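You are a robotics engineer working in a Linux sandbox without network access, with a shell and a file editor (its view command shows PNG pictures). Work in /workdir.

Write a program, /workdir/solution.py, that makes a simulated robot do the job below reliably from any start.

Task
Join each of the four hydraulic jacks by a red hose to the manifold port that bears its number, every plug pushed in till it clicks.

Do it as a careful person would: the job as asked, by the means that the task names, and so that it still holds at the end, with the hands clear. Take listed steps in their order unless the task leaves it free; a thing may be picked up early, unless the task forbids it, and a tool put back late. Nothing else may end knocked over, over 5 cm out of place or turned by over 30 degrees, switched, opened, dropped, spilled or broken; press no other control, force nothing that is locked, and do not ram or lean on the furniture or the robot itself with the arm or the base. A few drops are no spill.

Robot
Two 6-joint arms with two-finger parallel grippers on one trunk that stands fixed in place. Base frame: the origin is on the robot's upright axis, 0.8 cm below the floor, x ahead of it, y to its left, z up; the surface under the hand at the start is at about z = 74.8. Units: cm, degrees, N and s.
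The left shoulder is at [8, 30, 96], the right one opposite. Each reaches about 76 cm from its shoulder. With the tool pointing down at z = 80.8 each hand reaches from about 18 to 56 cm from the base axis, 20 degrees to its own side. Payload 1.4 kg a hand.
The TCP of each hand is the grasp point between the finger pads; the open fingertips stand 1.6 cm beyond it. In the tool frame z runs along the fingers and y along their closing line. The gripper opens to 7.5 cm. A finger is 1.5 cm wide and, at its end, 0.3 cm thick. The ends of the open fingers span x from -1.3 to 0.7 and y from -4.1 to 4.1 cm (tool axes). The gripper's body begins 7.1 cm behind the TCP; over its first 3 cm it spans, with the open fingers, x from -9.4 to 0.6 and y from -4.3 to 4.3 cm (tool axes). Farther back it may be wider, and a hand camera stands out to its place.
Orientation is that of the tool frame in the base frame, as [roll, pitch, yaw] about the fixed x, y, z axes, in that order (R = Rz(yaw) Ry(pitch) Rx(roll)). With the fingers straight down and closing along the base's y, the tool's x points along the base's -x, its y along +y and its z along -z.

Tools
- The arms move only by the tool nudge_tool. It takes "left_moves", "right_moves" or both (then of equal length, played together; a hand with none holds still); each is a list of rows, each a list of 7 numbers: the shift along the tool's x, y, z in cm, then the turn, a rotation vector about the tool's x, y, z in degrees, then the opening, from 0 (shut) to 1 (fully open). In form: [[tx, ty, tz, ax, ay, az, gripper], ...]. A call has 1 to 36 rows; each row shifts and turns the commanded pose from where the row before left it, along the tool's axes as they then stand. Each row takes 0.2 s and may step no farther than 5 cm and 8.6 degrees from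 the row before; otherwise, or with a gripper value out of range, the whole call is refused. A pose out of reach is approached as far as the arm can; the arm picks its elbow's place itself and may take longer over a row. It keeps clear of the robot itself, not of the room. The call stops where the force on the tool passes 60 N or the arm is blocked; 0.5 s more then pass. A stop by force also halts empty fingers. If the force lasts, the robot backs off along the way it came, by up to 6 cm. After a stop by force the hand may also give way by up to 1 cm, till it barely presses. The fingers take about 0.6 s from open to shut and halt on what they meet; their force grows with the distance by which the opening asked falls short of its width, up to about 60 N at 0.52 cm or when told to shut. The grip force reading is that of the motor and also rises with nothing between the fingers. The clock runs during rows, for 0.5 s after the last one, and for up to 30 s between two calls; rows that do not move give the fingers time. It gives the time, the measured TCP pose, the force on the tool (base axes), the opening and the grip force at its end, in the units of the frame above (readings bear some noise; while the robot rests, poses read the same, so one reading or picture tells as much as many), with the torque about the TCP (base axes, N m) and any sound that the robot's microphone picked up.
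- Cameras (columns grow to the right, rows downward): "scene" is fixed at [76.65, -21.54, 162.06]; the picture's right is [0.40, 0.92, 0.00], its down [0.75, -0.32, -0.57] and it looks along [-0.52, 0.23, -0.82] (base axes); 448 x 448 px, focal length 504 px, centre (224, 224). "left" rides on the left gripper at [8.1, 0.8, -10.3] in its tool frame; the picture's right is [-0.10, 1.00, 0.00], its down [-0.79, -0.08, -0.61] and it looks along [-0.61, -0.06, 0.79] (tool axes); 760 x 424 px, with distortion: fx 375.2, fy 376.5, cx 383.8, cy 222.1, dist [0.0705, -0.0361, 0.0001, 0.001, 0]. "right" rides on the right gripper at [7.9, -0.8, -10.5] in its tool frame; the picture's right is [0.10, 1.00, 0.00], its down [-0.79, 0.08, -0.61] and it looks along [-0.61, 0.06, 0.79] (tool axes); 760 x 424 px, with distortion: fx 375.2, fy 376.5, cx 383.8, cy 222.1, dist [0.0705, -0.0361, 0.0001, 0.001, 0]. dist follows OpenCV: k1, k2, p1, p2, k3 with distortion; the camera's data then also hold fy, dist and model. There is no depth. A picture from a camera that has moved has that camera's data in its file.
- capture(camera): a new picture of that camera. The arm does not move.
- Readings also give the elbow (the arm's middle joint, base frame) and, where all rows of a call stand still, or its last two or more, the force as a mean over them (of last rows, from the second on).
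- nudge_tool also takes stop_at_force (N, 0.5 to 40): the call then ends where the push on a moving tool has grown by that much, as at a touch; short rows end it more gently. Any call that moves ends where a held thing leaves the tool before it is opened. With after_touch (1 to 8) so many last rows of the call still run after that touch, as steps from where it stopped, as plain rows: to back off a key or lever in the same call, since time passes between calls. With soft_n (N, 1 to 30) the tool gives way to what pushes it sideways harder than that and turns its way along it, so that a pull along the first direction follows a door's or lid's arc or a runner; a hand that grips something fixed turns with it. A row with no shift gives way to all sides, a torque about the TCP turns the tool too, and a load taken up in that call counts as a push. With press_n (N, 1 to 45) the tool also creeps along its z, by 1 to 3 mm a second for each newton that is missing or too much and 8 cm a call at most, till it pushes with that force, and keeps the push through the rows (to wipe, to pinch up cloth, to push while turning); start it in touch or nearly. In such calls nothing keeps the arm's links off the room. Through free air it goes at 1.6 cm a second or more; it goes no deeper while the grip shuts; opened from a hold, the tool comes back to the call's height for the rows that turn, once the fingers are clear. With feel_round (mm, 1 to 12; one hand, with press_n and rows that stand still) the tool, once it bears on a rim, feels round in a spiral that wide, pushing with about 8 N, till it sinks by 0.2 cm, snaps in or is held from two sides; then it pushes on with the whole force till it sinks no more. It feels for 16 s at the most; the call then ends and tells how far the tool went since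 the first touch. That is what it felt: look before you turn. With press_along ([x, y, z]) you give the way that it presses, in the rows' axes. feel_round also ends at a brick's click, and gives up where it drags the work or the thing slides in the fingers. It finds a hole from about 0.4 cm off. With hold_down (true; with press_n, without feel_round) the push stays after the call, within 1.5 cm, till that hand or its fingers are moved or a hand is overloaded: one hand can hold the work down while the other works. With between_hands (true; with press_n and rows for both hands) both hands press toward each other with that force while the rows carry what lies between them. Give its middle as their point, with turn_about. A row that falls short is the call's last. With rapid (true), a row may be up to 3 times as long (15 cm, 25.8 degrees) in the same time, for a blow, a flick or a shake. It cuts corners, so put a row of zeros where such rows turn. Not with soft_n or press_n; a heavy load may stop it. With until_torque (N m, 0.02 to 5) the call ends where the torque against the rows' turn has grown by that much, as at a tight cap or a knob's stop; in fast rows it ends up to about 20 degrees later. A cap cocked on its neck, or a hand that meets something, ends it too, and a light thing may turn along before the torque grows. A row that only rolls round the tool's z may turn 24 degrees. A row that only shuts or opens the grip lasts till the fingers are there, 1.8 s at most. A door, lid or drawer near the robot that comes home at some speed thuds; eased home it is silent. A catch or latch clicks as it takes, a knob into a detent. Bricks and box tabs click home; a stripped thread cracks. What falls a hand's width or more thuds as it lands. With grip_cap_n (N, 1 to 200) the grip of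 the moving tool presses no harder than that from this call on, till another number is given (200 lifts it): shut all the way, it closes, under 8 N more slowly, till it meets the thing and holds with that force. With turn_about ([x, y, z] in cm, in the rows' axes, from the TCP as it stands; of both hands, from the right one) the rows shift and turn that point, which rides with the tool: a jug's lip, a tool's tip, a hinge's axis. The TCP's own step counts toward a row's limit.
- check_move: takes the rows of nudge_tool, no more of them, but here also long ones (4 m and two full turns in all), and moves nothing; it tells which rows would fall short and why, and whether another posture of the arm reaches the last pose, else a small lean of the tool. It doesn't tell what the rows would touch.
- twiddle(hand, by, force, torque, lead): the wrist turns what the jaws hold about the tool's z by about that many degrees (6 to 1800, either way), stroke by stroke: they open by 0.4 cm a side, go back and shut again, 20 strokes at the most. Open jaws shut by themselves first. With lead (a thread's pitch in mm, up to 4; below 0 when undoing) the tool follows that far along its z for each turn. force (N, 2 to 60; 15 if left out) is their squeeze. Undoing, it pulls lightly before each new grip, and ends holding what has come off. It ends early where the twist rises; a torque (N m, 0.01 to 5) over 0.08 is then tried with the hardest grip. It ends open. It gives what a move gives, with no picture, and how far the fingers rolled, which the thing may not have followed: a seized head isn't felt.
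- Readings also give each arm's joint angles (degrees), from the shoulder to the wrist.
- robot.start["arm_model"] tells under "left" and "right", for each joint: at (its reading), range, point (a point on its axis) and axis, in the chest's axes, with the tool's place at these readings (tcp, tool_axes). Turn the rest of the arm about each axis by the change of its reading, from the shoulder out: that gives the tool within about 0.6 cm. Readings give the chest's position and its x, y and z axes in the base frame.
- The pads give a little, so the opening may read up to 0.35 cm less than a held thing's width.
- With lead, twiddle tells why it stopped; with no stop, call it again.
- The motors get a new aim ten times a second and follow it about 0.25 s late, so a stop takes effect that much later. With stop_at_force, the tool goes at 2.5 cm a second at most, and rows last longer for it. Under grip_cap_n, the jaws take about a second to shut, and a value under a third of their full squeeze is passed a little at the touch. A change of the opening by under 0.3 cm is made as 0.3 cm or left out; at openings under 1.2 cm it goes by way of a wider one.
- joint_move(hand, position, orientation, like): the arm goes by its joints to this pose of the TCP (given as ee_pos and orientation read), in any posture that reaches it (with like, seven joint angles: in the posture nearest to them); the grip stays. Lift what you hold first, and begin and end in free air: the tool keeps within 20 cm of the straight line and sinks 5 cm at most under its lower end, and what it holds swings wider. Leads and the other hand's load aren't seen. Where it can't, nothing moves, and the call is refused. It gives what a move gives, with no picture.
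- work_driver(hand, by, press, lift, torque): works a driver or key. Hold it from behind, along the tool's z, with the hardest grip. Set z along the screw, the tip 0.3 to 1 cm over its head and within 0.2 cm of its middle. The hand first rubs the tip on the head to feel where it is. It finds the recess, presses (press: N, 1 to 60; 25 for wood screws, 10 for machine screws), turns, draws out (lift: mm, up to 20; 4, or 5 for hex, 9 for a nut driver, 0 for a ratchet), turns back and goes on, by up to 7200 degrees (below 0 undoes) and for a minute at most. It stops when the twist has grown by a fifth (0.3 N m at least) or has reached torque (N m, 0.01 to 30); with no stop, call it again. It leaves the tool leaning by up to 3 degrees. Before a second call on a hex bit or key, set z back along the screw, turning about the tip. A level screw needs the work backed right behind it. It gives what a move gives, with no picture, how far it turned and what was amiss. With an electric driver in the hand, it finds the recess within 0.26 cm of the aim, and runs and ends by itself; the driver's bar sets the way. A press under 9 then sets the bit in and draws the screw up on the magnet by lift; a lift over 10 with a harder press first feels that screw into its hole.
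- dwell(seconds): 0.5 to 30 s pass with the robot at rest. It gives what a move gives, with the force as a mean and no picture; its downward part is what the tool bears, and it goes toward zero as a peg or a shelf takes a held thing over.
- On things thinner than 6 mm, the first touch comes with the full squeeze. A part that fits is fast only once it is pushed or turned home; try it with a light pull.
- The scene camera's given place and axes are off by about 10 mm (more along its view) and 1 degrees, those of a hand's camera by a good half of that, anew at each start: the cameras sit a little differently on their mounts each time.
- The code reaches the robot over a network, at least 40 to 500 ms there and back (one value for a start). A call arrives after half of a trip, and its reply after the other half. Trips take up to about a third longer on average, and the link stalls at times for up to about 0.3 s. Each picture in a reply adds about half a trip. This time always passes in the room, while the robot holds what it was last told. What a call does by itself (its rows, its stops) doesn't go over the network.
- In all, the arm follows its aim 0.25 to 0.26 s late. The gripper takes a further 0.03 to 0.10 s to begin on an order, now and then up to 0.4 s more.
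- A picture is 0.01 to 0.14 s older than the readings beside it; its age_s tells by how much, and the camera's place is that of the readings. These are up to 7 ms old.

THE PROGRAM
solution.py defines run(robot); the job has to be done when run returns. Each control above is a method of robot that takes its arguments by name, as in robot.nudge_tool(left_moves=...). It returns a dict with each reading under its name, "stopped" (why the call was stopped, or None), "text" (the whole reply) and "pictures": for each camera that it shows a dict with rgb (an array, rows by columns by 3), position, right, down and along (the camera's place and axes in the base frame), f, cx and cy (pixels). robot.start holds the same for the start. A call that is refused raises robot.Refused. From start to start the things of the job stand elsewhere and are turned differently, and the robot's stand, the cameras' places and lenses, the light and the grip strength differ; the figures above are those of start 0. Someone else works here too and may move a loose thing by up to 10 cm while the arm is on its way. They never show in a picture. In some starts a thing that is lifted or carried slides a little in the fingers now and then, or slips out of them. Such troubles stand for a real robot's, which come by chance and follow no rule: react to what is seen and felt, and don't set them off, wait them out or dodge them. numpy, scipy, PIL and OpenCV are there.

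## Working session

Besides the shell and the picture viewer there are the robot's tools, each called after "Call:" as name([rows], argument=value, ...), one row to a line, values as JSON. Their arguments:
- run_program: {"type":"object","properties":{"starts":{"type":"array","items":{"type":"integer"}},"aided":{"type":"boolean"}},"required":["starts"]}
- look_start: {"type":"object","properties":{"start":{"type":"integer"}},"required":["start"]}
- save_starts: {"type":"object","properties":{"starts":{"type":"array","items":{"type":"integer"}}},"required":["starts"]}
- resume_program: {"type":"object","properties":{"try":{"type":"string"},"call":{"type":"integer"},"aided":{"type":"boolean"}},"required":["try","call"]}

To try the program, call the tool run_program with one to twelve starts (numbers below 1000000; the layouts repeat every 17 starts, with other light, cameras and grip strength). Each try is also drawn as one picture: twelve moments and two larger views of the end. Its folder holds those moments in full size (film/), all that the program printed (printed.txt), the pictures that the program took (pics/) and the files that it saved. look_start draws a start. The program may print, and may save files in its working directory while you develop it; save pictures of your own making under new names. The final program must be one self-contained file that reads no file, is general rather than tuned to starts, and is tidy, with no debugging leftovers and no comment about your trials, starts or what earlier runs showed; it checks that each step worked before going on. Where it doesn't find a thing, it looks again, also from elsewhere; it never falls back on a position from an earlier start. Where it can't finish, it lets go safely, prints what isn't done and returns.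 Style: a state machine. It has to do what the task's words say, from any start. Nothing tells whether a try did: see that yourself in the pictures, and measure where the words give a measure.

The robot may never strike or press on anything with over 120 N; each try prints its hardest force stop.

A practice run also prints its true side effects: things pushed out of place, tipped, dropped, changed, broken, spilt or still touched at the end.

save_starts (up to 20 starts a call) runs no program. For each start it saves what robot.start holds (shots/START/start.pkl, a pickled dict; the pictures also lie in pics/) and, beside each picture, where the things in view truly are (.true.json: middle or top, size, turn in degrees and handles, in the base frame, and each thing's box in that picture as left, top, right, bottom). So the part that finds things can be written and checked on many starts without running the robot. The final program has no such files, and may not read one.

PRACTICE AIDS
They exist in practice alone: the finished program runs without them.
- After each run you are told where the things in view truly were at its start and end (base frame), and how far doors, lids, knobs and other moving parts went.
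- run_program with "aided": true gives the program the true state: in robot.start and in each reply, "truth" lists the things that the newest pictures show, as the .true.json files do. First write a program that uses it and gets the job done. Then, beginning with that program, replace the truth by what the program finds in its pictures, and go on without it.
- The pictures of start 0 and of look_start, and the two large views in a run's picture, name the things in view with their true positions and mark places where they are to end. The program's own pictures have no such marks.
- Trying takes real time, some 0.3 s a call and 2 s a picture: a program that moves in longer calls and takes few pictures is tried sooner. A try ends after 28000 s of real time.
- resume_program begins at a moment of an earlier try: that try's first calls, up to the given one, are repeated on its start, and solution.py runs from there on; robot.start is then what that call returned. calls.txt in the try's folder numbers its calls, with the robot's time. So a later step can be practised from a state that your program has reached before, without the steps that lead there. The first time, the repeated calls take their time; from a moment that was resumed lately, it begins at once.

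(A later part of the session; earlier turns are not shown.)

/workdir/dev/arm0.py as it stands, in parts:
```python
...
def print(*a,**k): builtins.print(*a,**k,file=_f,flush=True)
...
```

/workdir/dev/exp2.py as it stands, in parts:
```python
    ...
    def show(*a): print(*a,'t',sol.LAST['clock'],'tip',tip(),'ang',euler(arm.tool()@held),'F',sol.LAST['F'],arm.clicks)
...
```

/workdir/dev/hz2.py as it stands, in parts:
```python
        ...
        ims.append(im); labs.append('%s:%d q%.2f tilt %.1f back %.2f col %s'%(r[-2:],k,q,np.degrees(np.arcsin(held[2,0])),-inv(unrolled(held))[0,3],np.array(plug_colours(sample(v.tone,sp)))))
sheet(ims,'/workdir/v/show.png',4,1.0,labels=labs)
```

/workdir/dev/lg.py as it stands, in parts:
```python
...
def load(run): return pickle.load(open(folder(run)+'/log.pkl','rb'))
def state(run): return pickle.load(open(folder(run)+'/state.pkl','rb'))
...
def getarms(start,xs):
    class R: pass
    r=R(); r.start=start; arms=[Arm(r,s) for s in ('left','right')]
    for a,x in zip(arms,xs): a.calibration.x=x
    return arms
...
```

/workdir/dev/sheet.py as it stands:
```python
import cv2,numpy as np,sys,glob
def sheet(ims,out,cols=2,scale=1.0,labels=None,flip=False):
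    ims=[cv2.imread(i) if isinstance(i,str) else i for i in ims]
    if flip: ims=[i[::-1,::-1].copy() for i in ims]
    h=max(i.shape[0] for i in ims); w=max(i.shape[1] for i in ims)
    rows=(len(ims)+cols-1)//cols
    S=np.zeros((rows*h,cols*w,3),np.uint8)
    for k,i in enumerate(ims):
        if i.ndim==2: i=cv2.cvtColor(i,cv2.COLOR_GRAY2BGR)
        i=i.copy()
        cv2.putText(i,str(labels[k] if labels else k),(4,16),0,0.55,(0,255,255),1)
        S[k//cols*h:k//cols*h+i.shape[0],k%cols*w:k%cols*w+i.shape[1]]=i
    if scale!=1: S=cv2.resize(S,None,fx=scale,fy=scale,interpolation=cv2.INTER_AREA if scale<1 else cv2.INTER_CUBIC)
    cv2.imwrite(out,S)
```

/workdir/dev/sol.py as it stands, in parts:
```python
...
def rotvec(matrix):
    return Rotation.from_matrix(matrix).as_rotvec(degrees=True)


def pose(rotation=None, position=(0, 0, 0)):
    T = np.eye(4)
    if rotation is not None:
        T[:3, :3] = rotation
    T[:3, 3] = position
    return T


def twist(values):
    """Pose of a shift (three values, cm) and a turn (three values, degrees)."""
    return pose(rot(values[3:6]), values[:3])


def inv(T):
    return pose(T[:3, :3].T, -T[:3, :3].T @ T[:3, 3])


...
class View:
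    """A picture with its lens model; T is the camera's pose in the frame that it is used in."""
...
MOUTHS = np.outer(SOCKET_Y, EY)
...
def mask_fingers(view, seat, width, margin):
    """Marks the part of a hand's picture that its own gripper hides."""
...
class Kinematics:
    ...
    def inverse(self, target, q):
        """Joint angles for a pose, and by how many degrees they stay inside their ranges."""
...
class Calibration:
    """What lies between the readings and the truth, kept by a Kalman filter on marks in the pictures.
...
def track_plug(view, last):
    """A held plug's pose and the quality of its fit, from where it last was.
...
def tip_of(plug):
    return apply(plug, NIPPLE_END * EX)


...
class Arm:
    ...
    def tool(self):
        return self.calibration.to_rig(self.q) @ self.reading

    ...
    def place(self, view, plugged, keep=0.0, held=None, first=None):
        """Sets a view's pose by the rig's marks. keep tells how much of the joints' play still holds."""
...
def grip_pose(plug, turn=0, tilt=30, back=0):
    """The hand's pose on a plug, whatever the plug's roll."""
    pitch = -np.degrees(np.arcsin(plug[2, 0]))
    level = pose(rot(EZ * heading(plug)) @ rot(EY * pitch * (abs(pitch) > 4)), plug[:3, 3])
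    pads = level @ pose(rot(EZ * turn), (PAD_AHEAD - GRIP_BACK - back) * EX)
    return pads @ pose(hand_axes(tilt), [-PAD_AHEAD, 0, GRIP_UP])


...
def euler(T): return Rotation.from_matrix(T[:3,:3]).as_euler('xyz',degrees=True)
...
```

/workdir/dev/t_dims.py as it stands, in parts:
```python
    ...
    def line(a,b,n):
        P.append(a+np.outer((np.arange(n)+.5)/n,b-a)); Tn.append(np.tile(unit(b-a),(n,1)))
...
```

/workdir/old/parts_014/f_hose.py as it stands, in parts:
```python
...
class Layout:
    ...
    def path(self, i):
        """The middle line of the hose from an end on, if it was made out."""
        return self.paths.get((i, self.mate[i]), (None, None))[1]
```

```bash
cd /workdir && cat > dev/top.py <<'EOF'
import sys,glob,json,os,cv2,numpy as np
from PIL import Image
run=sorted(glob.glob(f'/workdir/runs/*{sys.argv[1]}'))[-1]
clock={int(l.split()[0]):float(l.split()[1]) for l in open(run+'/calls.txt')}
items=[]
for f in glob.glob(run+'/pics/*.json'):
    n,side=os.path.basename(f)[:-5].split('_')
    if side=='scene': continue
    items.append((int(n),side,json.load(open(f)),f[:-5]+'.png'))
items.sort(key=lambda e:e[0])
def warp(d,png,y0,y1,S=7):
    xs=np.arange(55,18,-1/S); ys=np.arange(y1,y0,-1/S)
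    P=np.stack(np.meshgrid(xs,ys,[76.5],indexing='ij'),-1)[:,:,0]-d['position']
    R=np.array([d['right'],d['down'],d['along']]); C=P@R.T
    u=C[...,:2]/np.maximum(C[...,2:],1); r2=np.minimum((u**2).sum(-1,keepdims=True),1.5); u=u*(1+d['dist'][0]*r2+d['dist'][1]*r2**2)
    return cv2.remap(cv2.imread(png),np.float32(u[...,0]*d['f']+d['cx']),np.float32(u[...,1]*d['fy']+d['cy']),1)
if sys.argv[2]=='list':
    prev=None; out=[]
    for n,side,d,png in items:
        k='S' if d['position'][2]>102 else 'w'
        if (k,side)!=prev: out.append('%s%s%d(%.0fs)'%(k,side[0],n,clock.get(n,0)))
        prev=(k,side)
    print(' '.join(out))
else:
    y0,y1=float(sys.argv[2]),float(sys.argv[3]); ims=[]
    for a in sys.argv[4:]:
        k=[i for i,e in enumerate(items) if e[0]>=int(a)][0]; n,side,d,png=items[k]
        im=warp(d,png,y0,y1); n2,s2,d2,p2=items[k+1]
        if n2==n+2 and s2==side: im=np.maximum(im,warp(d2,p2,y0,y1))
        cv2.putText(im,'%d %s %.0fs'%(n,side[0],clock.get(n,0)),(3,14),0,0.5,(0,255,255),1); ims.append(im)
    cols=max(1,1600//ims[0].shape[1])
    while len(ims)%cols: ims.append(ims[0]*0)
    cv2.imwrite('/workdir/v/show.png',np.vstack([np.hstack(ims[i:i+cols]) for i in range(0,len(ims),cols)]))
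EOF
python dev/top.py 029_start102 list; echo; python dev/top.py 029_start103 list
```

```text
wl0(0s) wr0(0s) Sr3(4s) wr15(20s) Sl27(37s) wl39(53s) Sl49(87s) Sr56(97s) wl63(108s) Sl81(148s) wl88(154s) Sl121(204s) wl127(210s) Sl166(266s) wl173(276s) Sl203(320s) wl209(329s) Sl241(394s) wr248(406s) Sr263(432s) wr269(438s) Sr285(458s) wr290(467s) Sr325(540s) Sl330(550s) Sr336(562s) Sl341(571s) Sr347(587s) Sl352(593s) wr359(608s) Sr367(620s) Sl372(630s) Sr378(646s) Sl383(651s) wr390(663s) Sr399(686s) Sl404(692s) Sr410(708s) Sl415(718s) wr421(731s) Sr435(762s) Sl440(772s) wr447(787s) Sr449(790s) Sl454(800s) Sr459(809s) Sl464(819s) Sr470(832s) wr475(849s) Sr492(874s) Sl497(883s) Sr502(892s) Sl508(902s) Sr513(913s) Sl518(925s) wr525(942s) Sr542(972s) Sl547(980s) Sr553(991s) Sl558(1003s) Sr563(1019s) Sl568(1023s) wr575(1035s) Sr584(1054s) Sl589(1064s) Sr594(1075s) Sl599(1088s) Sr605(1094s) Sl610(1100s) wr616(1112s) Sr629(1141s) Sl635(1150s) Sr640(1159s) Sl645(1169s) Sr650(1179s) wr655(1188s) Sr669(1226s) Sl674(1234s) wr680(1244s) Sr697(1282s) Sl702(1297s) Sr707(1306s) Sl712(1316s) Sr717(1325s) Sl722(1336s) wr729(1354s) Sr731(1357s) Sl736(1373s) Sr741(1382s) Sl746(1389s) Sr751(1399s) Sl756(1410s) wr763(1426s) Sr765(1430s) Sl770(1436s) Sr775(1444s) Sl780(1453s) Sr785(1463s) Sl790(1472s) wr797(1490s) Sr805(1500s) Sl810(1510s) Sr815(1520s) wr820(1533s) Sr834(1554s) Sl839(1563s) Sr844(1573s) Sl849(1582s) wr855(1592s) Sr872(1631s) Sl878(1640s) wr884(1655s) Sr900(1689s) Sl905(1703s) Sr910(1709s) Sl915(1717s) Sr921(1729s) Sl926(1738s) wr932(1748s) Sr939(1760s) Sl944(1772s) Sr949(1788s) Sl954(1794s) Sr959(1806s) Sl965(1816s) wr971(1832s) Sr981(1846s) Sl986(1856s) Sr991(1865s) Sl996(1875s) Sr1001(1885s) Sl1006(1895s) wr1013(1916s) Sr1025(1934s) Sl1030(1941s) wr1036(1946s) Sr1050(1965s) Sl1055(1975s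) Sr1060(1984s) Sl1066(1994s) Sr1071(2005s) Sl1076(2017s) wr1082(2031s) Sr1115(2075s) Sl1120(2085s) Sr1126(2096s) Sl1131(2106s) Sr1136(2117s) Sl1141(2125s) wr1147(2138s) Sr1179(2194s) Sl1184(2200s) Sr1190(2208s) Sl1195(2219s) Sr1200(2229s) Sl1205(2238s) wr1215(2259s) Sr1232(2290s) Sl1237(2299s) wr1243(2307s) Sr1261(2338s) Sl1266(2346s) Sr1271(2358s) Sl1276(2368s) wr1282(2376s) Sr1297(2405s) wr1302(2413s) Sr1316(2438s) wr1321(2448s) Sr1338(2482s) wl1344(2491s) Sl1355(2514s) wr1361(2524s) Sr1374(2549s) Sl1379(2559s) Sr1385(2574s) Sl1390(2582s) Sr1395(2587s) wr1400(2594s) Sr1413(2613s) wl1419(2623s) Sl1430(2644s) Sr1435(2651s) Sl1440(2660s) Sr1445(2670s) Sl1451(2680s) wr1457(2694s) Sr1489(2755s) wr1494(2764s) Sr1511(2796s) Sl1516(2806s) Sr1521(2814s) Sl1526(2823s) Sr1532(2833s) wr1537(2842s) Sr1561(0s) Sl1566(0s) Sr1571(0s) Sl1576(0s) Sr1581(0s) Sl1586(0s) Sr1595(0s) Sl1600(0s) Sr1605(0s) Sl1611(0s) Sr1616(0s)

wl0(0s) wr0(0s) Sr3(4s) wr16(23s) Sl27(40s) wl39(57s) Sl49(87s) Sr56(96s) wr63(110s) Sr82(154s) Sl88(164s) wr95(170s) Sr140(243s) Sl146(249s) wr153(257s) Sr196(326s) Sl202(333s) wr209(340s) Sr300(461s) Sl306(467s) wr312(478s) Sr352(561s) wl359(569s) Sl376(591s) Sr382(600s) wl388(618s) Sl424(686s) wl429(691s) Sl448(716s) Sr453(732s) wl460(741s) Sl495(798s) wr501(805s) Sr517(838s) wl523(850s) Sl558(914s) wl564(922s) Sl576(934s) wl582(944s) Sl598(972s) wl603(980s) Sl638(1020s) wl644(1028s) Sl696(1110s) wl701(1119s) Sl713(1140s) wl719(1147s) Sl755(1206s) wl761(1216s) Sl795(1262s) wl801(1270s) Sl811(1290s) Sr816(1297s) wl822(1310s) Sl861(1379s) Sr866(1384s) wl872(1390s) Sl888(1415s) wl893(1424s) Sl907(1443s) wl912(1448s) Sl947(1511s) wl952(1516s) Sl988(1569s) wl993(1573s) Sl1004(1589s) wl1009(1595s) Sl1046(1655s) wl1051(1662s) Sl1088(1714s) wl1093(1724s) Sl1104(1737s) wl1109(1742s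) Sl1145(1806s) wl1150(1814s) Sl1185(1864s) wl1190(1872s) Sl1203(1887s) wl1208(1893s) Sl1244(1957s) wl1249(1965s) Sl1284(2002s) wl1289(2007s) Sl1300(2019s) wl1305(2028s) Sl1375(2138s) wl1380(2146s) Sl1416(2196s) wl1422(2205s) Sl1433(2216s) wl1438(2222s) Sl1473(2288s) wl1478(2294s) Sl1515(2348s) wl1520(2354s) Sl1531(2365s) wl1536(2375s) Sl1571(2437s) wl1576(2445s) Sl1610(2493s) wl1615(2501s) Sl1627(2513s) wl1632(2520s) Sl1669(2582s) wl1674(2589s) Sl1710(2639s) wl1715(2646s) Sl1726(2657s) wl1731(2665s) Sl1768(0s) wl1773(0s)
```

```bash
cd /workdir && python dev/top.py 029_start103 -8 44 49 376 424 448 495 558 576 598 638 696 713 755 795 811 861 888
```

```text
(no output)
```

View /workdir/v/show.png

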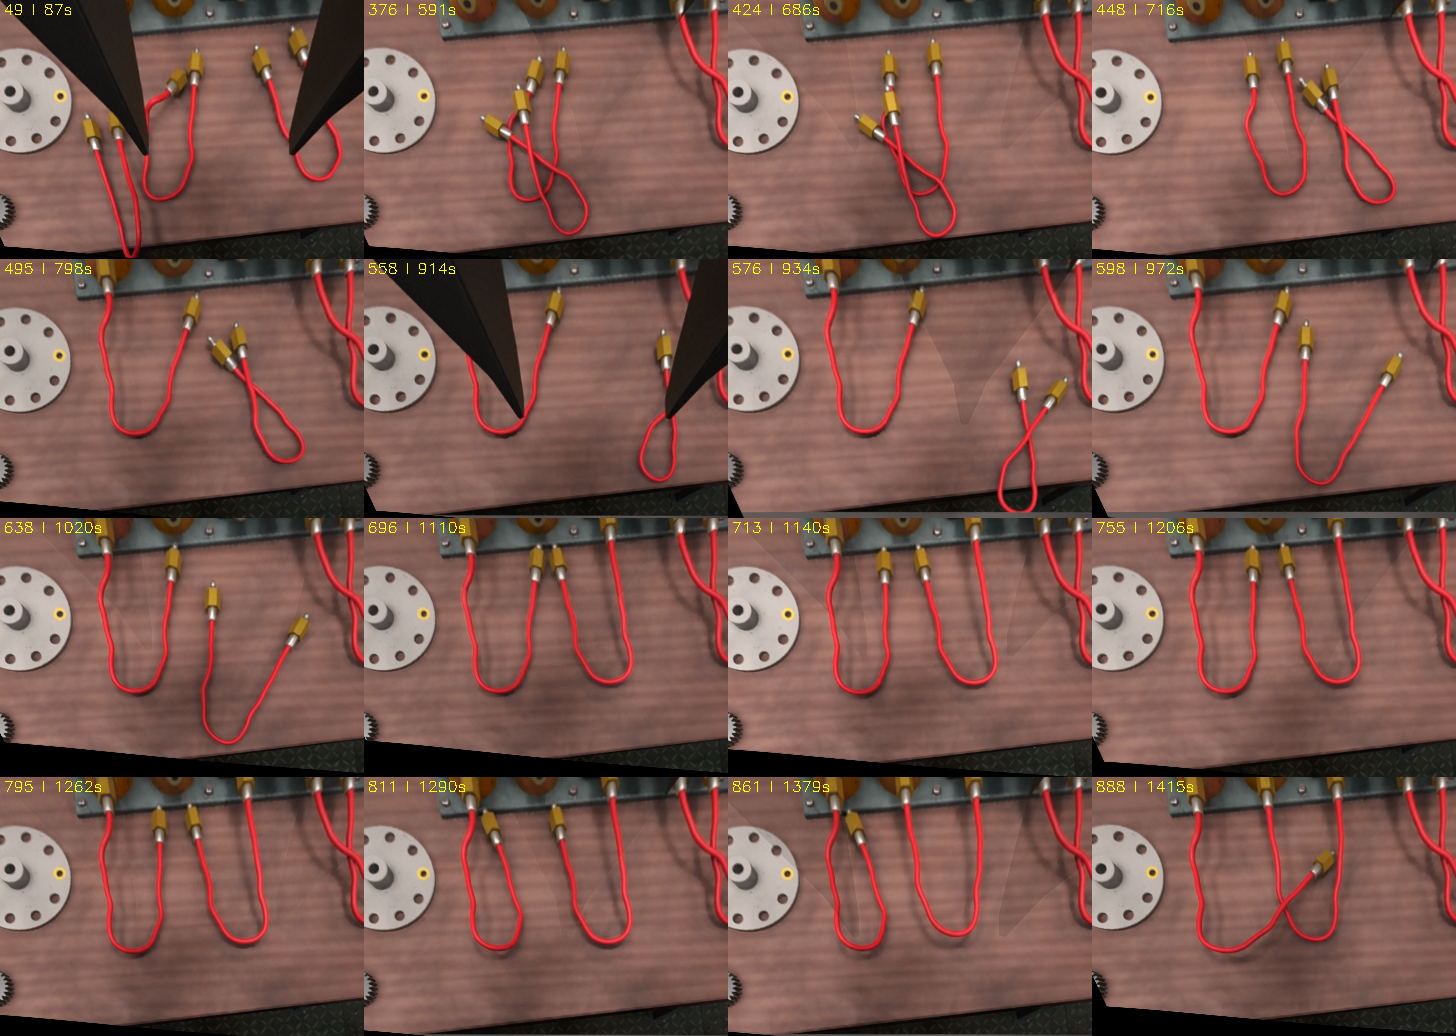

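```bash
cd /workdir && cat > dev/raw.py <<'EOF'
import sys,glob,os,cv2,numpy as np
run=sorted(glob.glob(f'/workdir/runs/*{sys.argv[1]}'))[-1]
a,b=int(sys.argv[2]),int(sys.argv[3]); sc=float(sys.argv[4]) if len(sys.argv)>4 else 0.5
fs=sorted([(int(os.path.basename(f).split('_')[0]),f) for f in glob.glob(run+'/pics/*.png')])
ims=[]
for n,f in fs:
    if a<=n<=b:
        im=cv2.resize(cv2.imread(f)[::-1,::-1],None,fx=sc,fy=sc,interpolation=cv2.INTER_AREA); cv2.putText(im,str(n),(3,14),0,0.5,(0,255,255),1); ims.append(im)
cols=max(1,1600//ims[0].shape[1])
while len(ims)%cols: ims.append(ims[0]*0)
cv2.imwrite('/workdir/v/show.png',np.vstack([np.hstack(ims[i:i+cols]) for i in range(0,len(ims),cols)]))
EOF
python dev/raw.py 029_start103 719 754
```

```text
(no output)
```

View /workdir/v/show.png

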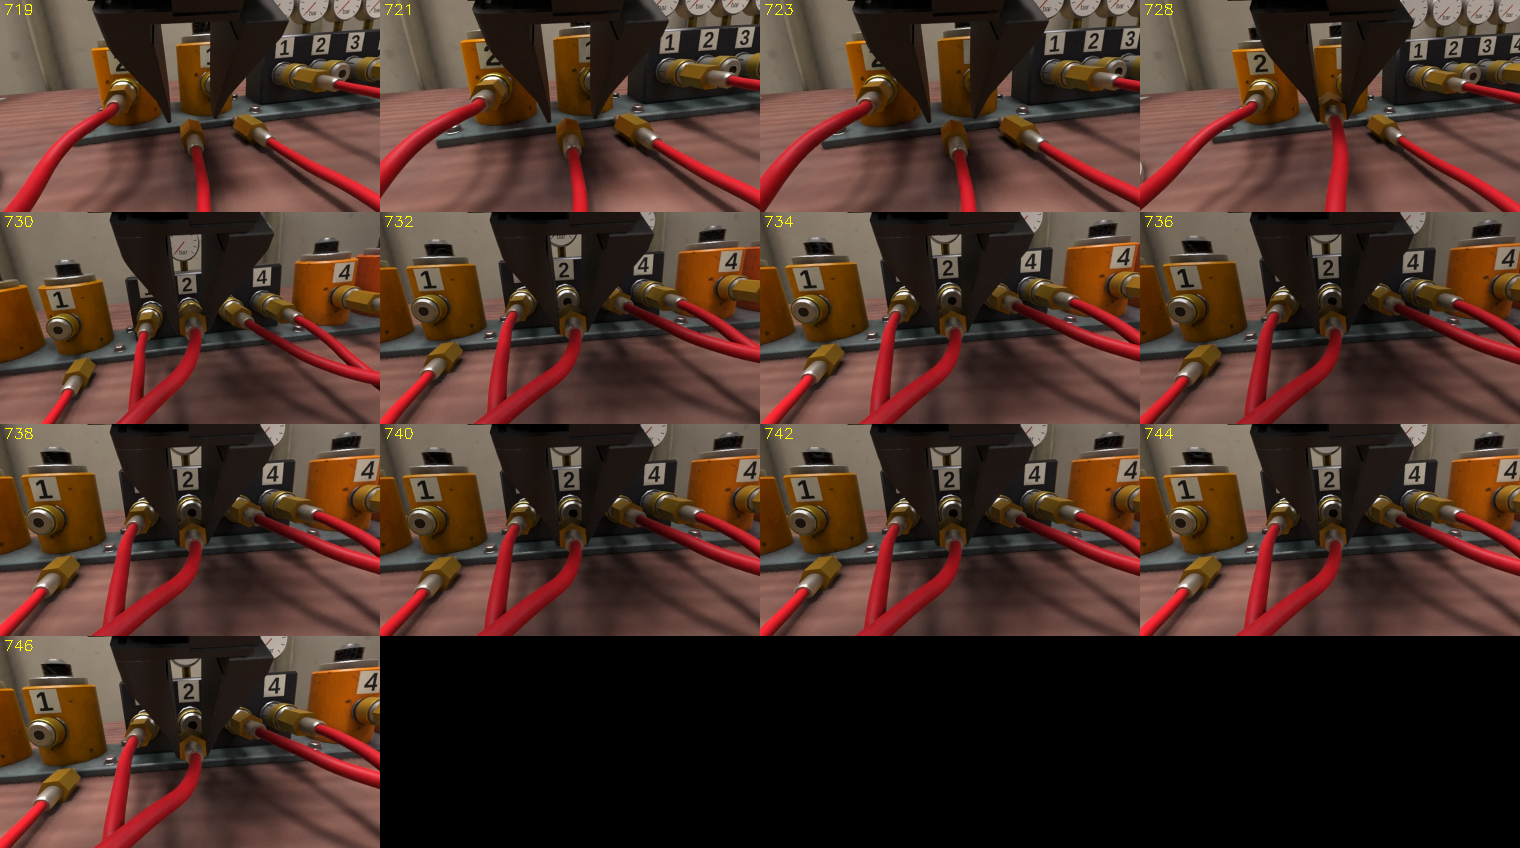

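```bash
cd /workdir && python - <<'EOF'
import json,glob,numpy as np
np.set_printoptions(precision=2,suppress=True)
def show(run,a,b):
    for n in range(a,b+1):
        for f in glob.glob(f'runs/{run}/pics/{n:03d}_*.json'):
            d=json.load(open(f)); al=np.array(d['along']); r=np.array(d['right'])
            print(n,np.array(d['position']),'pitch %.1f yaw %.1f roll %.1f'%(np.degrees(np.arcsin(al[2])),np.degrees(np.arctan2(al[1],al[0])),np.degrees(np.arcsin(r[2]))))
show('029_start103',728,747); print(); show('029_start103',921,940)
EOF
grep -n "== align left 3" runs/030_start103/log.txt
```

```text
728 [32.46 20.87 83.69] pitch -15.5 yaw 0.0 roll 3.9
730 [33.54  3.35 85.99] pitch -15.6 yaw 4.3 roll 5.0
732 [34.36  2.97 83.76] pitch -14.3 yaw 4.9 roll 3.5
734 [35.1   3.31 83.71] pitch -14.8 yaw 5.4 roll 4.0
736 [35.55  3.27 83.62] pitch -14.6 yaw 5.7 roll 3.6
738 [35.59  3.3  83.47] pitch -14.2 yaw 5.5 roll 3.5
740 [35.66  3.33 83.54] pitch -14.4 yaw 5.7 roll 3.5
742 [35.57  3.23 83.56] pitch -14.5 yaw 5.7 roll 3.5
744 [35.57  3.23 83.56] pitch -14.5 yaw 5.7 roll 3.5
746 [35.63  3.15 83.54] pitch -14.5 yaw 5.8 roll 3.5

921 [33.98  3.41 87.32] pitch -20.7 yaw 4.1 roll 4.5
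923 [34.62  3.04 85.23] pitch -20.9 yaw 4.8 roll 3.7
926 [35.51  3.37 85.14] pitch -21.1 yaw 5.0 roll 3.2
928 [35.96  3.33 84.98] pitch -20.5 yaw 4.7 roll 2.9
930 [35.99  3.33 85.  ] pitch -20.5 yaw 5.0 roll 3.4
932 [36.    3.32 85.  ] pitch -20.6 yaw 4.7 roll 3.0
934 [36.    3.53 84.82] pitch -20.5 yaw 4.6 roll 3.2
936 [35.95  3.42 84.81] pitch -20.5 yaw 4.6 roll 3.2
938 [35.97  3.42 84.8 ] pitch -20.2 yaw 4.9 roll 3.5
359:  795 c503 v158 == align left 3
```

```bash
cd /workdir && cat parts/c_model.py
```

```text
# ---------------------------------------------------------------- arm model and its calibration

FULL_WIDTH = 7.5
# A finger's outline as its camera sees it: tool x, distance outward from the pad, tool z.
FINGER = np.array([[0.62, 2.06, -4.33], [0.61, 0.75, -1.16], [0.61, 0.26, 1.61], [0.52, 0, 1.6], [-0.5, 0, 1.56],
                   [-3.9, 0.05, -2.1]])


def on_finger(points, side, width):
    return (np.asarray(points, float) + EY * width / 2) * [1, side, 1]


def finger_edges(width):
    """Points on both fingers' outlines and the outlines' directions there, in the tool frame."""
    points, tangents = [], []
    for side in (-1, 1):
        corners = on_finger(FINGER, side, width)
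        for a, b, count in zip(corners, corners[1:], (8, 8, 2, 3, 12)):
            points.append(a + np.outer((np.arange(count) + 0.5) / count, b - a))
            tangents.append(np.tile(side * unit(b - a), (count, 1)))
    return np.vstack(points), np.vstack(tangents)


def edge_normals(view, points, tangents, T=None):
    pixels = view.project(points, T)
    along = unit(view.project(points + 0.02 * tangents, T) - pixels)
    return pixels, np.stack([-along[..., 1], along[..., 0]], -1)


def mask_fingers(view, seat, width, margin):
    """Marks the part of a hand's picture that its own gripper hides."""
    root = [0.5, 0, -7.5]
    faces = ([[0.5, 2.6, -7.5], [0.5, 2.6, -5.3], *FINGER[:4], root], [*FINGER[3:], [-9, 0, -5.5], [-9, 0, -7.5], root],
             [[0.5, 2.6, -5.9], [0.5, -3.7, -5.9], [0.5, -3.7, -7.5], [0.5, 2.6, -7.5]])
    hidden = np.zeros_like(view.clear)
    for side, face in itertools.product((-1, 1), faces):
        corners = on_finger(face, side, width)
        rim = np.vstack([np.linspace(a, b, 6) for a, b in zip(corners, np.roll(corners, -1, 0))])
        cv2.fillPoly(hidden, [np.rint(view.project(rim, seat)).astype(np.int32)], 1)
    view.clear = 1 - cv2.dilate(hidden, cv2.getStructuringElement(cv2.MORPH_ELLIPSE, (2 * margin + 1,) * 2))


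class Kinematics:
    """The arm as its readings describe it, in the base frame."""

    def __init__(self, start, side):
        model = start["arm_model"][side]
        self.used = [i for i, axis in enumerate(model["axis"]) if np.linalg.norm(axis) > 0.5]
        chest = pose(np.array(start["chest axes"]).T, start["chest position"])
        self.home = np.array(model["at"])[self.used]
        self.limits = np.array(model["range"])[self.used]
        self.points = apply(chest, np.array(model["point"])[self.used])
        self.axes = unit(np.array(model["axis"])[self.used] @ chest[:3, :3].T)
        self.tool = chest @ pose(Rotation.from_matrix(np.array(model["tool_axes"]).T).as_matrix(), model["tcp"])

    def forward(self, q):
        """The tool's pose, and the joints' points and axes."""
        T = np.eye(4)
        points, axes = [], []
        for point, axis, angle in zip(self.points, self.axes, q - self.home):
            points.append(apply(T, point))
            axes.append(T[:3, :3] @ axis)
            R = rot(axis * angle)
            T = T @ pose(R, point - R @ point)
        return T @ self.tool, np.array(points), np.array(axes)

    def toward(self, target, q):
        """The joints' step from some angles toward a pose, and how far off that pose is."""
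        T, points, axes = self.forward(q)
        error = np.r_[target[:3, 3] - T[:3, 3], 20 * np.radians(rotvec(target[:3, :3] @ T[:3, :3].T))]
        J = np.vstack([np.cross(axes, T[:3, 3] - points).T, 20 * axes.T])
        return np.degrees(np.linalg.solve(J.T @ J + 0.3 * np.eye(len(q)), J.T @ error)), np.linalg.norm(error)

    def inverse(self, target, q):
        """Joint angles for a pose, and by how many degrees they stay inside their ranges."""
        q = np.array(q, float)
        for _ in range(40):
            step, gap = self.toward(target, q)
            if gap < 0.01:
                return q, min((q - self.limits[:, 0]).min(), (self.limits[:, 1] - q).min())
            q += step * min(1, 20 / np.abs(step).max())
        return q, -180.0


class Calibration:
    """What lies between the readings and the truth, kept by a Kalman filter on marks in the pictures.

    State: the base's pose in the rig frame, the joints' offsets, the camera's seat, the joints' present play."""

    BASE, OFFSET, SEAT, PLAY = slice(0, 6), slice(6, 12), slice(12, 18), slice(18, 24)
    PLAY_SPREAD = np.array([0.2, 0.25, 0.25, 0.4, 0.4, 0.4])

    def __init__(self, kinematics):
        self.kinematics = kinematics
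        self.x = np.r_[-ARM_LENGTH, 0, TABLE_Z - TOP_HEIGHT, np.zeros(21)]
        spread = np.r_[10, 10, 2, 0.3, 0.3, 20, 1, 1.5, 1.5, 2.5, 2.5, 2.5, 0.5, 0.5, 1, [0.5] * 3, self.PLAY_SPREAD]
        self.cov = np.diag(spread ** 2)

    def to_rig(self, q, x=None):
        """Takes a pose that rides on the hand from the readings' frame to the rig frame."""
        x = self.x if x is None else x
        true = self.kinematics.forward(q + x[self.OFFSET] + x[self.PLAY])[0]
        return twist(x[self.BASE]) @ true @ inv(self.kinematics.forward(q)[0])

    def camera(self, view, x=None):
        x = self.x if x is None else x
        return self.to_rig(view.q, x) @ view.given @ twist(x[self.SEAT])

    def forget_play(self, keep=0.0):
        self.x[self.PLAY] *= keep
        self.cov[self.PLAY] *= keep
        self.cov[:, self.PLAY] *= keep
        self.cov[self.PLAY, self.PLAY] += np.diag((1 - keep ** 2) * self.PLAY_SPREAD ** 2)

    def fit(self, residuals, start):
        """The state that explains these residuals (in units of their noise), and its covariance."""
        x, prior = start, np.linalg.inv(self.cov)
        for scale in (max(2.5, 2 * np.median(np.abs(residuals(x)))), 2.5):
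            x, info = robust_fit(residuals, x, self.x, prior, scale)
        return x, np.linalg.inv(info)

    def observe_rig(self, view, plugged=(), first=None):
        """Sets view.T from the rig's marks and learns from them. Gives the marks' count and the labels' readings."""
        def misses(x):
            return view.project(points, self.camera(view, x)) - pixels

        x = self.x
        if first is not None:
            points, pixels = first
            x = self.fit(lambda x: misses(x).ravel() / 2, x)[0]
        for reach, noise in ((1.8, 1.2), (0.5, 0.5)):
            view.T = self.camera(view, x)
            points, pixels, readings = rig_marks(view, reach, plugged)
            if len(points) < 2 and not readings:
                view.T = self.camera(view)
                return 0, {}
            x, cov = self.fit(lambda x: misses(x).ravel() / noise, x)
        self.x, self.cov = x, cov
        view.T = self.camera(view)
        debug_set(view, marks=(points, pixels, np.linalg.norm(misses(x), axis=1)))
        return int((np.linalg.norm(misses(x), axis=1) < 2).sum()), readings

    def observe_fingers(self, view, seat, width):
        """Learns the camera's seat from the outline of the open fingers. Tells whether they were made out."""
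        grey = cv2.GaussianBlur(view.rgb.astype(np.float32).mean(2), (0, 0), 0.7)
        level = np.log(grey + 20)
        points, tangents = finger_edges(width)
        normals = edge_normals(view, points, tangents, seat)[1]
        shift = np.zeros(3)
        for span in (2.0, 0.5, 0.12):
            shifts = shift + np.array(list(itertools.product(np.linspace(-span, span, 15), repeat=3)))
            pixels, across = view.project(points - shifts[:, None], seat), normals * max(2, 5 * span)
            contrast = np.clip(sample(level, pixels + across) - sample(level, pixels - across), -0.5, 0.5).mean(1)
            shift = shifts[contrast.argmax()]
        if contrast.max() < 0.25:
            return False
        x = self.x.copy()
        x[self.SEAT] = np.r_[seat[:3, :3].T @ shift, 0, 0, 0]
        for reach in (4, 2):
            pixels, normals = edge_normals(view, points, tangents, seat @ twist(x[self.SEAT]))
            steps = np.arange(-reach, reach + 0.1, 0.25)
            line = pixels[:, None] + normals[:, None] * steps[:, None]
            rise = sample(grey, line + 0.75 * normals[:, None]) - sample(grey, line - 0.75 * normals[:, None])
            found, good = pixels + normals * steps[rise.argmax(1), None], rise.max(1) > 8
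            x, cov = self.fit(lambda x: np.sum((view.project(points, seat @ twist(x[self.SEAT])) - found) * normals,
                                               1)[good] / 0.5, x)
        self.x, self.cov = x, cov
        return True
```

```bash
cd /workdir && sed -n 355,385p runs/030_start103/log.txt | cut -c1-190; cat > dev/t_rep.py <<'EOF'
import sys; sys.path.insert(0,'/workdir/dev')
from lg import *
import json
from PIL import Image
S=state('030_start103'); c=list(S['check'].values())[-2]
arm=getarms(S['start'],[a['x'] for a in c['arms']])[0]; arm.calibration.cov=c['arms'][0]['cov']
held=inv(grip_pose(pose(),0,int(sys.argv[3]),0))@twist([-0.25,0,0,0,0,0])
for n in range(int(sys.argv[1]),int(sys.argv[2])+1):
    for f in glob.glob(f'/workdir/runs/029_start103/pics/{n:03d}_left.json'):
        d=json.load(open(f)); d['rgb']=np.array(Image.open(f[:-5]+'.png').convert('RGB'))
        v=View(d); arm.reading=v.given@inv(arm.seat); arm.q,room=arm.kinematics.inverse(arm.reading,arm.kinematics.home); v.q=arm.q; arm.width=1.9
        mask_fingers(v,arm.seat@twist(arm.calibration.x[Calibration.SEAT]),1.9,2)
        arm.place(v,{0,2,4,5,6,7},0.7,held)
        T,q=track_plug(v,arm.tool()@held); held=inv(arm.tool())@T
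        print(n,v.marks_seen,'q %.2f'%q,'tip',tip_of(T)-MOUTHS[3],euler(T),'room %.0f'%room,arm.q)
EOF
python dev/t_rep.py 728 747 36; python dev/t_rep.py 919 940 30
```

```text
  792 c501 v157    held q 0.91 n 4 tip [-1.86 12.8  -0.52] ang [  4.99  -0.14 -18.17] H [ 1.07 -0.   -0.79] tilt 29.9 w 2.05
  792 c501 v157 == carry left 3
  795 c502 v157    carried [-0.02  0.46 -0.42]
  795 c503 v158    held q 0.91 n 5 tip [-2.6   0.36  2.26] ang [ 4.75 -2.   -1.93] H [ 0.98 -0.01 -0.72] tilt 27.5 w 2.05
  795 c503 v158 == align left 3
  798 c505 v159    held q 0.91 n 4 tip [-1.83 -0.16  0.05] ang [ 5.59  1.08 -0.01] H [ 1.07  0.   -0.79] tilt 29.8 w 2.05
  800 c507 v160    held q 0.93 n 5 tip [-0.84 -0.13  0.02] ang [ 3.66  0.39 -0.46] H [ 1.04 -0.01 -0.77] tilt 29.7 w 2.05
  802 c509 v161    held q 0.91 n 5 tip [-0.48  0.03 -0.05] ang [ 3.61  0.63 -0.17] H [ 1.03 -0.01 -0.77] tilt 29.9 w 2.05
  802 c509 v161 == push left 3
  804 c511 v162    held q 0.91 n 4 tip [ 0.18 -0.05  0.1 ] ang [ 3.41  0.54 -0.4 ] H [ 1.02 -0.01 -0.76] tilt 29.8 w 2.05
  806 c513 v163    held q 0.91 n 4 tip [ 0.24 -0.06  0.09] ang [ 3.24  0.69 -0.79] H [ 1.03 -0.01 -0.77] tilt 29.8 w 2.05
  808 c515 v164    held q 0.93 n 4 tip [ 0.29 -0.06  0.08] ang [ 3.45  0.28 -0.29] H [ 1.03 -0.01 -0.78] tilt 29.7 w 2.05
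  811 c516 v164   push 3 () kept 3 click 0 trim [0. 0. 0.]
  811 c517 v165    held q 0.93 n 4 tip [ 0.34 -0.06  0.09] ang [ 3.11  0.11 -0.15] H [ 1.03 -0.01 -0.77] tilt 29.6 w 2.05
  813 c518 v165   push 7 () kept 7 click 0 trim [ 0.   -0.11  0.05]
  813 c519 v166    held q 0.91 n 4 tip [ 0.61 -0.06  0.09] ang [ 3.13 -0.25  0.35] H [ 1.03 -0.01 -0.78] tilt 29.7 w 2.05
  815 c520 v166   push 11 () kept 11 click 0 trim [ 0.    0.04 -0.16]
  815 c521 v167    held q 0.89 n 4 tip [ 0.9  -0.01  0.07] ang [4.45 0.19 0.96] H [ 1.05 -0.   -0.78] tilt 30.3 w 2.05
  817 c522 v167   push 15 () kept 15 click 0 trim [ 0.    0.12 -0.57]
  817 c523 v168    held q 0.91 n 4 tip [1.   0.05 0.05] ang [5.96 1.03 1.28] H [ 1.06  0.01 -0.78] tilt 30.5 w 2.05
  819 c524 v168   push 19 () kept 19 click 0 trim [ 0.   -0.38 -1.03]
  819 c525 v169    held q 0.93 n 4 tip [1.06 0.04 0.03] ang [6.73 0.83 0.64] H [ 1.08  0.01 -0.81] tilt 30.4 w 2.05
  821 c526 v169    !! left ['heard: snap'] F [-17.0, -1.9, 1.8]
  821 c526 v169   push 19 (28,) kept 19 click 1 trim [ 0.   -0.84 -1.29]
  823 c527 v169 == release left 3
  828 c530 v170    seated 3 q 0.94 7 [ 1.49 -0.02 -0.06] [ 6.22  2.02 -1.49] False
  828 c530 v170 == survey left 3
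  834 c534 v171 survey left 7 missing 0 surplus 0 sure [1, 1] []
  834 c534 v171 == choose left 3
  834 c534 v171 options [(1, 'l', 4, 3, Grip(turn=0, tilt=30, back=0)), (1, 'lP', 11, 3, Grip(turn=0, tilt=30, back=0))]
  834 c534 v171 chose [-4.62 21.1  -3.86] 31 for 1 Grip(turn=0, tilt=30, back=0) 3 False 
728 5 q 0.79 tip [-1.95 16.58 -0.41] [10.11 -0.52 -4.94] room 48 [ 16.46  22.97 127.41  -5.61 102.19  15.85]
730 5 q 0.92 tip [-2.9   0.42  1.49] [27.38  1.16 -1.96] room 61 [ 38.68  36.78  96.23  20.42 116.67  39.14]
732 5 q 0.91 tip [-2.13  0.03 -0.38] [25.94 -0.25 -0.88] room 61 [ 38.2   39.58  97.13  15.   116.65  39.84]
734 5 q 0.94 tip [-1.42  0.44 -0.6 ] [26.92  0.47 -0.38] room 61 [ 37.26  40.7   95.29  16.16 116.5   39.21]
736 5 q 0.97 tip [-0.99  0.41 -0.64] [26.86  0.37 -0.01] room 62 [ 36.85  41.2   94.64  15.89 116.31  39.29]
738 5 q 0.97 tip [-0.94  0.37 -0.72] [27.1   0.07 -0.2 ] room 62 [ 36.84  41.18  95.06  15.03 116.33  39.03]
740 5 q 0.97 tip [-0.86  0.48 -0.66] [26.96  0.09  0.05] room 62 [ 36.72  41.22  94.8   15.42 116.33  39.16]
742 5 q 0.94 tip [-0.9   0.45 -0.63] [26.22 -0.32 -0.16] room 62 [ 36.87  41.24  94.71  15.66 116.35  39.36]
744 5 q 0.97 tip [-0.9   0.46 -0.62] [26.46 -0.44 -0.16] room 62 [ 36.87  41.24  94.71  15.66 116.35  39.36]
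746 5 q 0.94 tip [-0.85  0.41 -0.68] [30.29  0.01  0.17] room 62 [ 36.9   41.47  94.34  15.85 116.35  39.41]
919 1 q 0.93 tip [-8.3   6.67 -0.76] [ -2.33  12.91 -44.32] room 65 [ 27.18  28.74 109.83  23.11  88.59  -9.88]
921 4 q 0.93 tip [-2.63  0.4   1.79] [-0.99 -0.56 -1.86] room 60 [ 37.25  38.68  90.57  27.74 112.62  39.33]
923 4 q 0.98 tip [-2.17  0.11 -0.41] [-1.3   0.4  -0.44] room 63 [ 36.83  41.98  90.13  24.88 112.21  40.17]
926 5 q 0.90 tip [-1.26  0.45 -0.51] [-1.14  0.25  0.11] room 63 [ 35.63  42.88  88.84  24.84 111.45  39.68]
928 4 q 0.98 tip [-0.8   0.21 -0.52] [-1.72 -0.22 -0.21] room 64 [ 35.41  43.35  88.31  24.04 111.44  39.17]
930 4 q 0.98 tip [-0.75  0.36 -0.5 ] [-0.89 -0.19  0.07] room 63 [ 35.48  43.55  87.84  24.64 111.89  39.19]
932 4 q 0.90 tip [-0.77  0.25 -0.52] [-1.12 -0.15  0.03] room 64 [ 35.42  43.52  87.97  24.35 111.45  39.07]
934 5 q 0.90 tip [-0.77  0.39 -0.7 ] [-1.08 -0.03 -0.27] room 64 [ 35.26  43.53  88.4   23.86 111.45  38.68]
936 5 q 0.93 tip [-0.79  0.37 -0.71] [-1.54  0.32 -0.5 ] room 64 [ 35.4   43.55  88.38  23.88 111.53  38.89]
938 5 q 0.95 tip [-0.73  0.49 -0.64] [-1.02 -0.28 -0.02] room 64 [ 35.48  43.53  88.36  23.91 112.02  38.9 ]
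```

```bash
cd /workdir && cat > dev/t_lag.py <<'EOF'
import sys; sys.path.insert(0,'/workdir/dev')
from lg import *
for f in sorted(glob.glob('/workdir/runs/0[23][0-9]_*/log.pkl')):
    name=f.split('/')[-2]
    if int(name[:3])<23: continue
    L=pickle.load(open(f,'rb')); out=[]
    for side in ('left','right'):
        E=[e for e in L if e['side']==side and e['held'] is None and e['tool'][2,3]>0]
        if not E: continue
        sh=np.array([np.linalg.norm((e['command']-e['reading'])[:3,3]) for e in E]); tu=np.array([np.linalg.norm(rotvec(e['command'][:3,:3]@e['reading'][:3,:3].T)) for e in E])
        out.append('%s first %.1f/%.1f last %.1f/%.1f max %.1f/%.1f'%(side[0],np.median(sh[:6]),np.median(tu[:6]),np.median(sh[-6:]),np.median(tu[-6:]),sh.max(),tu.max()))
    print(name[:3],name[9:],' | '.join(out))
EOF
python dev/t_lag.py | awk '{print}' | sort -t'x' -k2 | tail -60 | cut -c1-110
```

```text
027 40 l first 0.1/0.4 last 0.1/0.4 max 0.2/0.9 | r first 0.2/0.2 last 0.3/0.3 max 0.5/0.5
028 29 l first 0.1/0.3 last 0.2/0.4 max 0.4/0.7 | r first 0.1/0.3 last 0.2/0.3 max 0.5/0.5
023 24 l first 0.1/0.3 last 0.3/0.4 max 0.4/0.7 | r first 0.2/0.3 last 0.3/0.4 max 0.4/0.9
025 40 l first 0.1/0.3 last 0.2/0.5 max 0.4/0.9 | r first 0.1/0.2 last 0.3/0.4 max 0.4/0.7
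028 67 l first 0.2/0.3 last 0.3/0.3 max 0.4/0.9 | r first 0.2/0.3 last 0.3/0.3 max 0.4/0.6
028 35 l first 0.2/0.2 last 0.2/0.6 max 0.4/0.9 | r first 0.2/0.3 last 0.3/0.5 max 0.5/0.7
028 22 l first 0.2/0.2 last 0.3/0.3 max 0.5/0.5 | r first 0.2/0.3 last 0.3/0.6 max 0.6/0.9
028 85 l first 0.1/0.2 last 0.3/0.3 max 0.5/0.6 | r first 0.1/0.2 last 0.2/0.5 max 0.7/0.9
030 136 l first 0.1/0.2 last 0.2/0.4 max 0.5/0.6 | r first 0.1/0.3 last 0.4/0.4 max 0.5/0.8
025 36 l first 0.1/0.3 last 0.3/0.4 max 0.5/0.7 | r first 0.1/0.2 last 0.4/0.5 max 0.6/1.0
028 44 l first 0.2/0.3 last 0.3/0.4 max 0.5/0.7 | r first 0.2/0.3 last 0.4/0.3 max 0.5/0.5
028 43 l first 0.1/0.2 last 0.3/0.4 max 0.5/0.8 | r first 0.1/0.2 last 0.2/0.4 max 0.6/0.9
025 68 l first 0.1/0.3 last 0.3/0.4 max 0.5/0.8 | r first 0.1/0.2 last 0.3/0.5 max 0.5/1.0
023 23 l first 0.2/0.2 last 0.3/0.5 max 0.5/0.9 | r first 0.2/0.2 last 0.3/0.3 max 1.0/0.7
030 102 l first 0.1/0.3 last 0.2/0.5 max 0.5/1.0 | r first 0.2/0.3 last 0.4/0.7 max 0.7/0.8
023 20 l first 0.3/0.2 last 0.3/0.4 max 0.6/0.6 | r first 0.3/0.2 last 0.3/0.4 max 0.6/0.5
028 32 l first 0.2/0.3 last 0.5/0.5 max 0.6/0.7 | r first 0.2/0.1 last 0.3/0.5 max 0.5/0.8
028 21 l first 0.2/0.4 last 0.3/0.5 max 0.6/0.8 | r first 0.1/0.2 last 0.3/0.4 max 0.5/0.7
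030 120 l first 0.3/0.3 last 0.4/0.4 max 0.6/0.8 | r first 0.2/0.3 last 0.4/0.3 max 0.6/0.9
025 50 l first 0.1/0.2 last 0.2/0.6 max 0.6/0.8 | r first 0.2/0.3 last 0.4/0.5 max 0.9/0.9
026 34 l first 0.6/0.7 last 0.6/0.7 max 0.6/0.9 | r first 0.2/0.3 last 0.3/0.4 max 0.4/0.6
023 27 l first 0.1/0.2 last 0.3/0.5 max 0.7/0.9 | r first 0.1/0.3 last 0.5/0.9 max 1.1/1.1
025 57 l first 0.2/0.3 last 0.2/0.5 max 0.7/0.9 | r first 0.2/0.2 last 0.3/0.4 max 0.9/1.0
025 65 l first 0.1/0.2 last 0.2/0.6 max 0.7/1.0 | r first 0.2/0.2 last 0.2/0.4 max 0.4/0.6
023 33 l first 0.2/0.2 last 0.4/0.5 max 0.8/0.7 | r first 0.2/0.2 last 0.6/0.6 max 0.6/0.8
025 47 l first 0.3/0.2 last 0.5/0.5 max 0.8/0.8 | r first 0.2/0.2 last 0.3/0.3 max 0.4/0.7
023 26 l first 0.1/0.2 last 0.3/0.6 max 0.8/0.9 | r first 0.2/0.3 last 0.3/0.5 max 0.7/0.7
023 30 l first 0.1/0.2 last 0.3/0.5 max 0.8/1.0 | r first 0.2/0.3 last 0.3/0.4 max 0.6/1.1
023 17 l first 0.3/0.3 last 0.6/0.7 max 0.8/1.0 | r first 0.3/0.2 last 0.3/0.6 max 0.6/1.0
025 48 l first 0.2/0.3 last 0.4/0.7 max 0.8/1.1 | r first 0.2/0.3 last 0.7/0.7 max 1.2/1.1
030 119 l first 0.3/0.3 last 0.6/0.7 max 0.8/1.3 | r first 0.3/0.3 last 0.6/0.7 max 0.9/1.3
025 37 l first 0.2/0.1 last 0.7/0.7 max 0.9/0.9 | r first 0.2/0.3 last 0.2/0.4 max 0.6/1.1
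025 42 l first 0.1/0.2 last 0.3/0.4 max 0.9/0.9 | r first 0.3/0.2 last 0.6/0.5 max 1.1/0.9
028 82 l first 0.2/0.3 last 0.5/0.7 max 0.9/1.1 | r first 0.2/0.3 last 0.5/0.3 max 0.7/0.7
028 28 l first 0.2/0.2 last 0.4/0.8 max 0.9/1.2 | r first 0.2/0.2 last 0.3/0.3 max 0.8/0.7
023 18 l first 0.2/0.2 last 0.7/0.4 max 0.9/1.2 | r first 0.2/0.2 last 0.4/0.7 max 2.0/2.2
025 34 l first 0.2/0.2 last 0.5/0.7 max 1.0/1.1 | r first 0.3/0.3 last 0.3/0.7 max 0.6/0.9
028 41 l first 0.2/0.2 last 0.6/1.0 max 1.0/1.3 | r first 0.2/0.3 last 0.2/0.4 max 0.5/0.7
023 25 l first 0.4/0.3 last 0.6/0.4 max 1.1/0.7 | r first 0.2/0.2 last 0.5/0.5 max 0.8/0.7
023 19 l first 0.2/0.4 last 0.8/0.5 max 1.1/0.7 | r first 0.4/0.2 last 0.4/0.3 max 0.7/0.6
023 31 l first 0.3/0.2 last 0.5/0.6 max 1.1/1.0 | r first 0.3/0.2 last 0.4/0.5 max 1.0/0.9
025 51 l first 0.1/0.3 last 0.8/0.9 max 1.1/1.2 | r first 0.2/0.3 last 0.5/0.9 max 0.8/1.0
030 137 l first 0.2/0.2 last 0.9/0.9 max 1.2/1.2 | r first 0.2/0.4 last 0.6/0.2 max 0.8/0.8
030 103 l first 0.1/0.2 last 0.9/0.8 max 1.4/1.6 | r first 0.1/0.3 last 0.3/0.5 max 0.9/1.0
```

```bash
cd /workdir && cat > dev/t_lag2.py <<'EOF'
import sys; sys.path.insert(0,'/workdir/dev')
from lg import *
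runs=sys.argv[1:]; W,H=1500,230; ims=[]
for r in runs:
    r,side=r.split(':'); L=load(r); im=np.full((H,W,3),255,np.uint8); E=[(i,e) for i,e in enumerate(L) if e['side'][0]==side]
    for k in (-1,0,1): cv2.line(im,(0,H//2+k*70),(W,H//2+k*70),(200,200,200))
    for j,(i,e) in enumerate(E):
        d=(e['command']-e['reading'])[:3,3]; x=int(10+j*(W-20)/len(E))
        if j%10==0: cv2.putText(im,str(i),(x-8,H-4),0,0.35,(0,0,0))
        for v,c in zip(d,[(0,0,255),(0,160,0),(255,0,0)]): cv2.circle(im,(x,int(H//2-70*np.clip(v,-1.55,1.55))),3 if e['held'] is None else 2,c,-1 if e['held'] is None else 1)
    cv2.putText(im,r+side,(3,14),0,0.5,(0,0,0)); ims.append(im)
cv2.imwrite('/workdir/v/show.png',np.vstack(ims))
EOF
python dev/t_lag2.py 030_start103:l 030_start137:l 023_start18:r 025_start51:l
```

```text
(no output)
```

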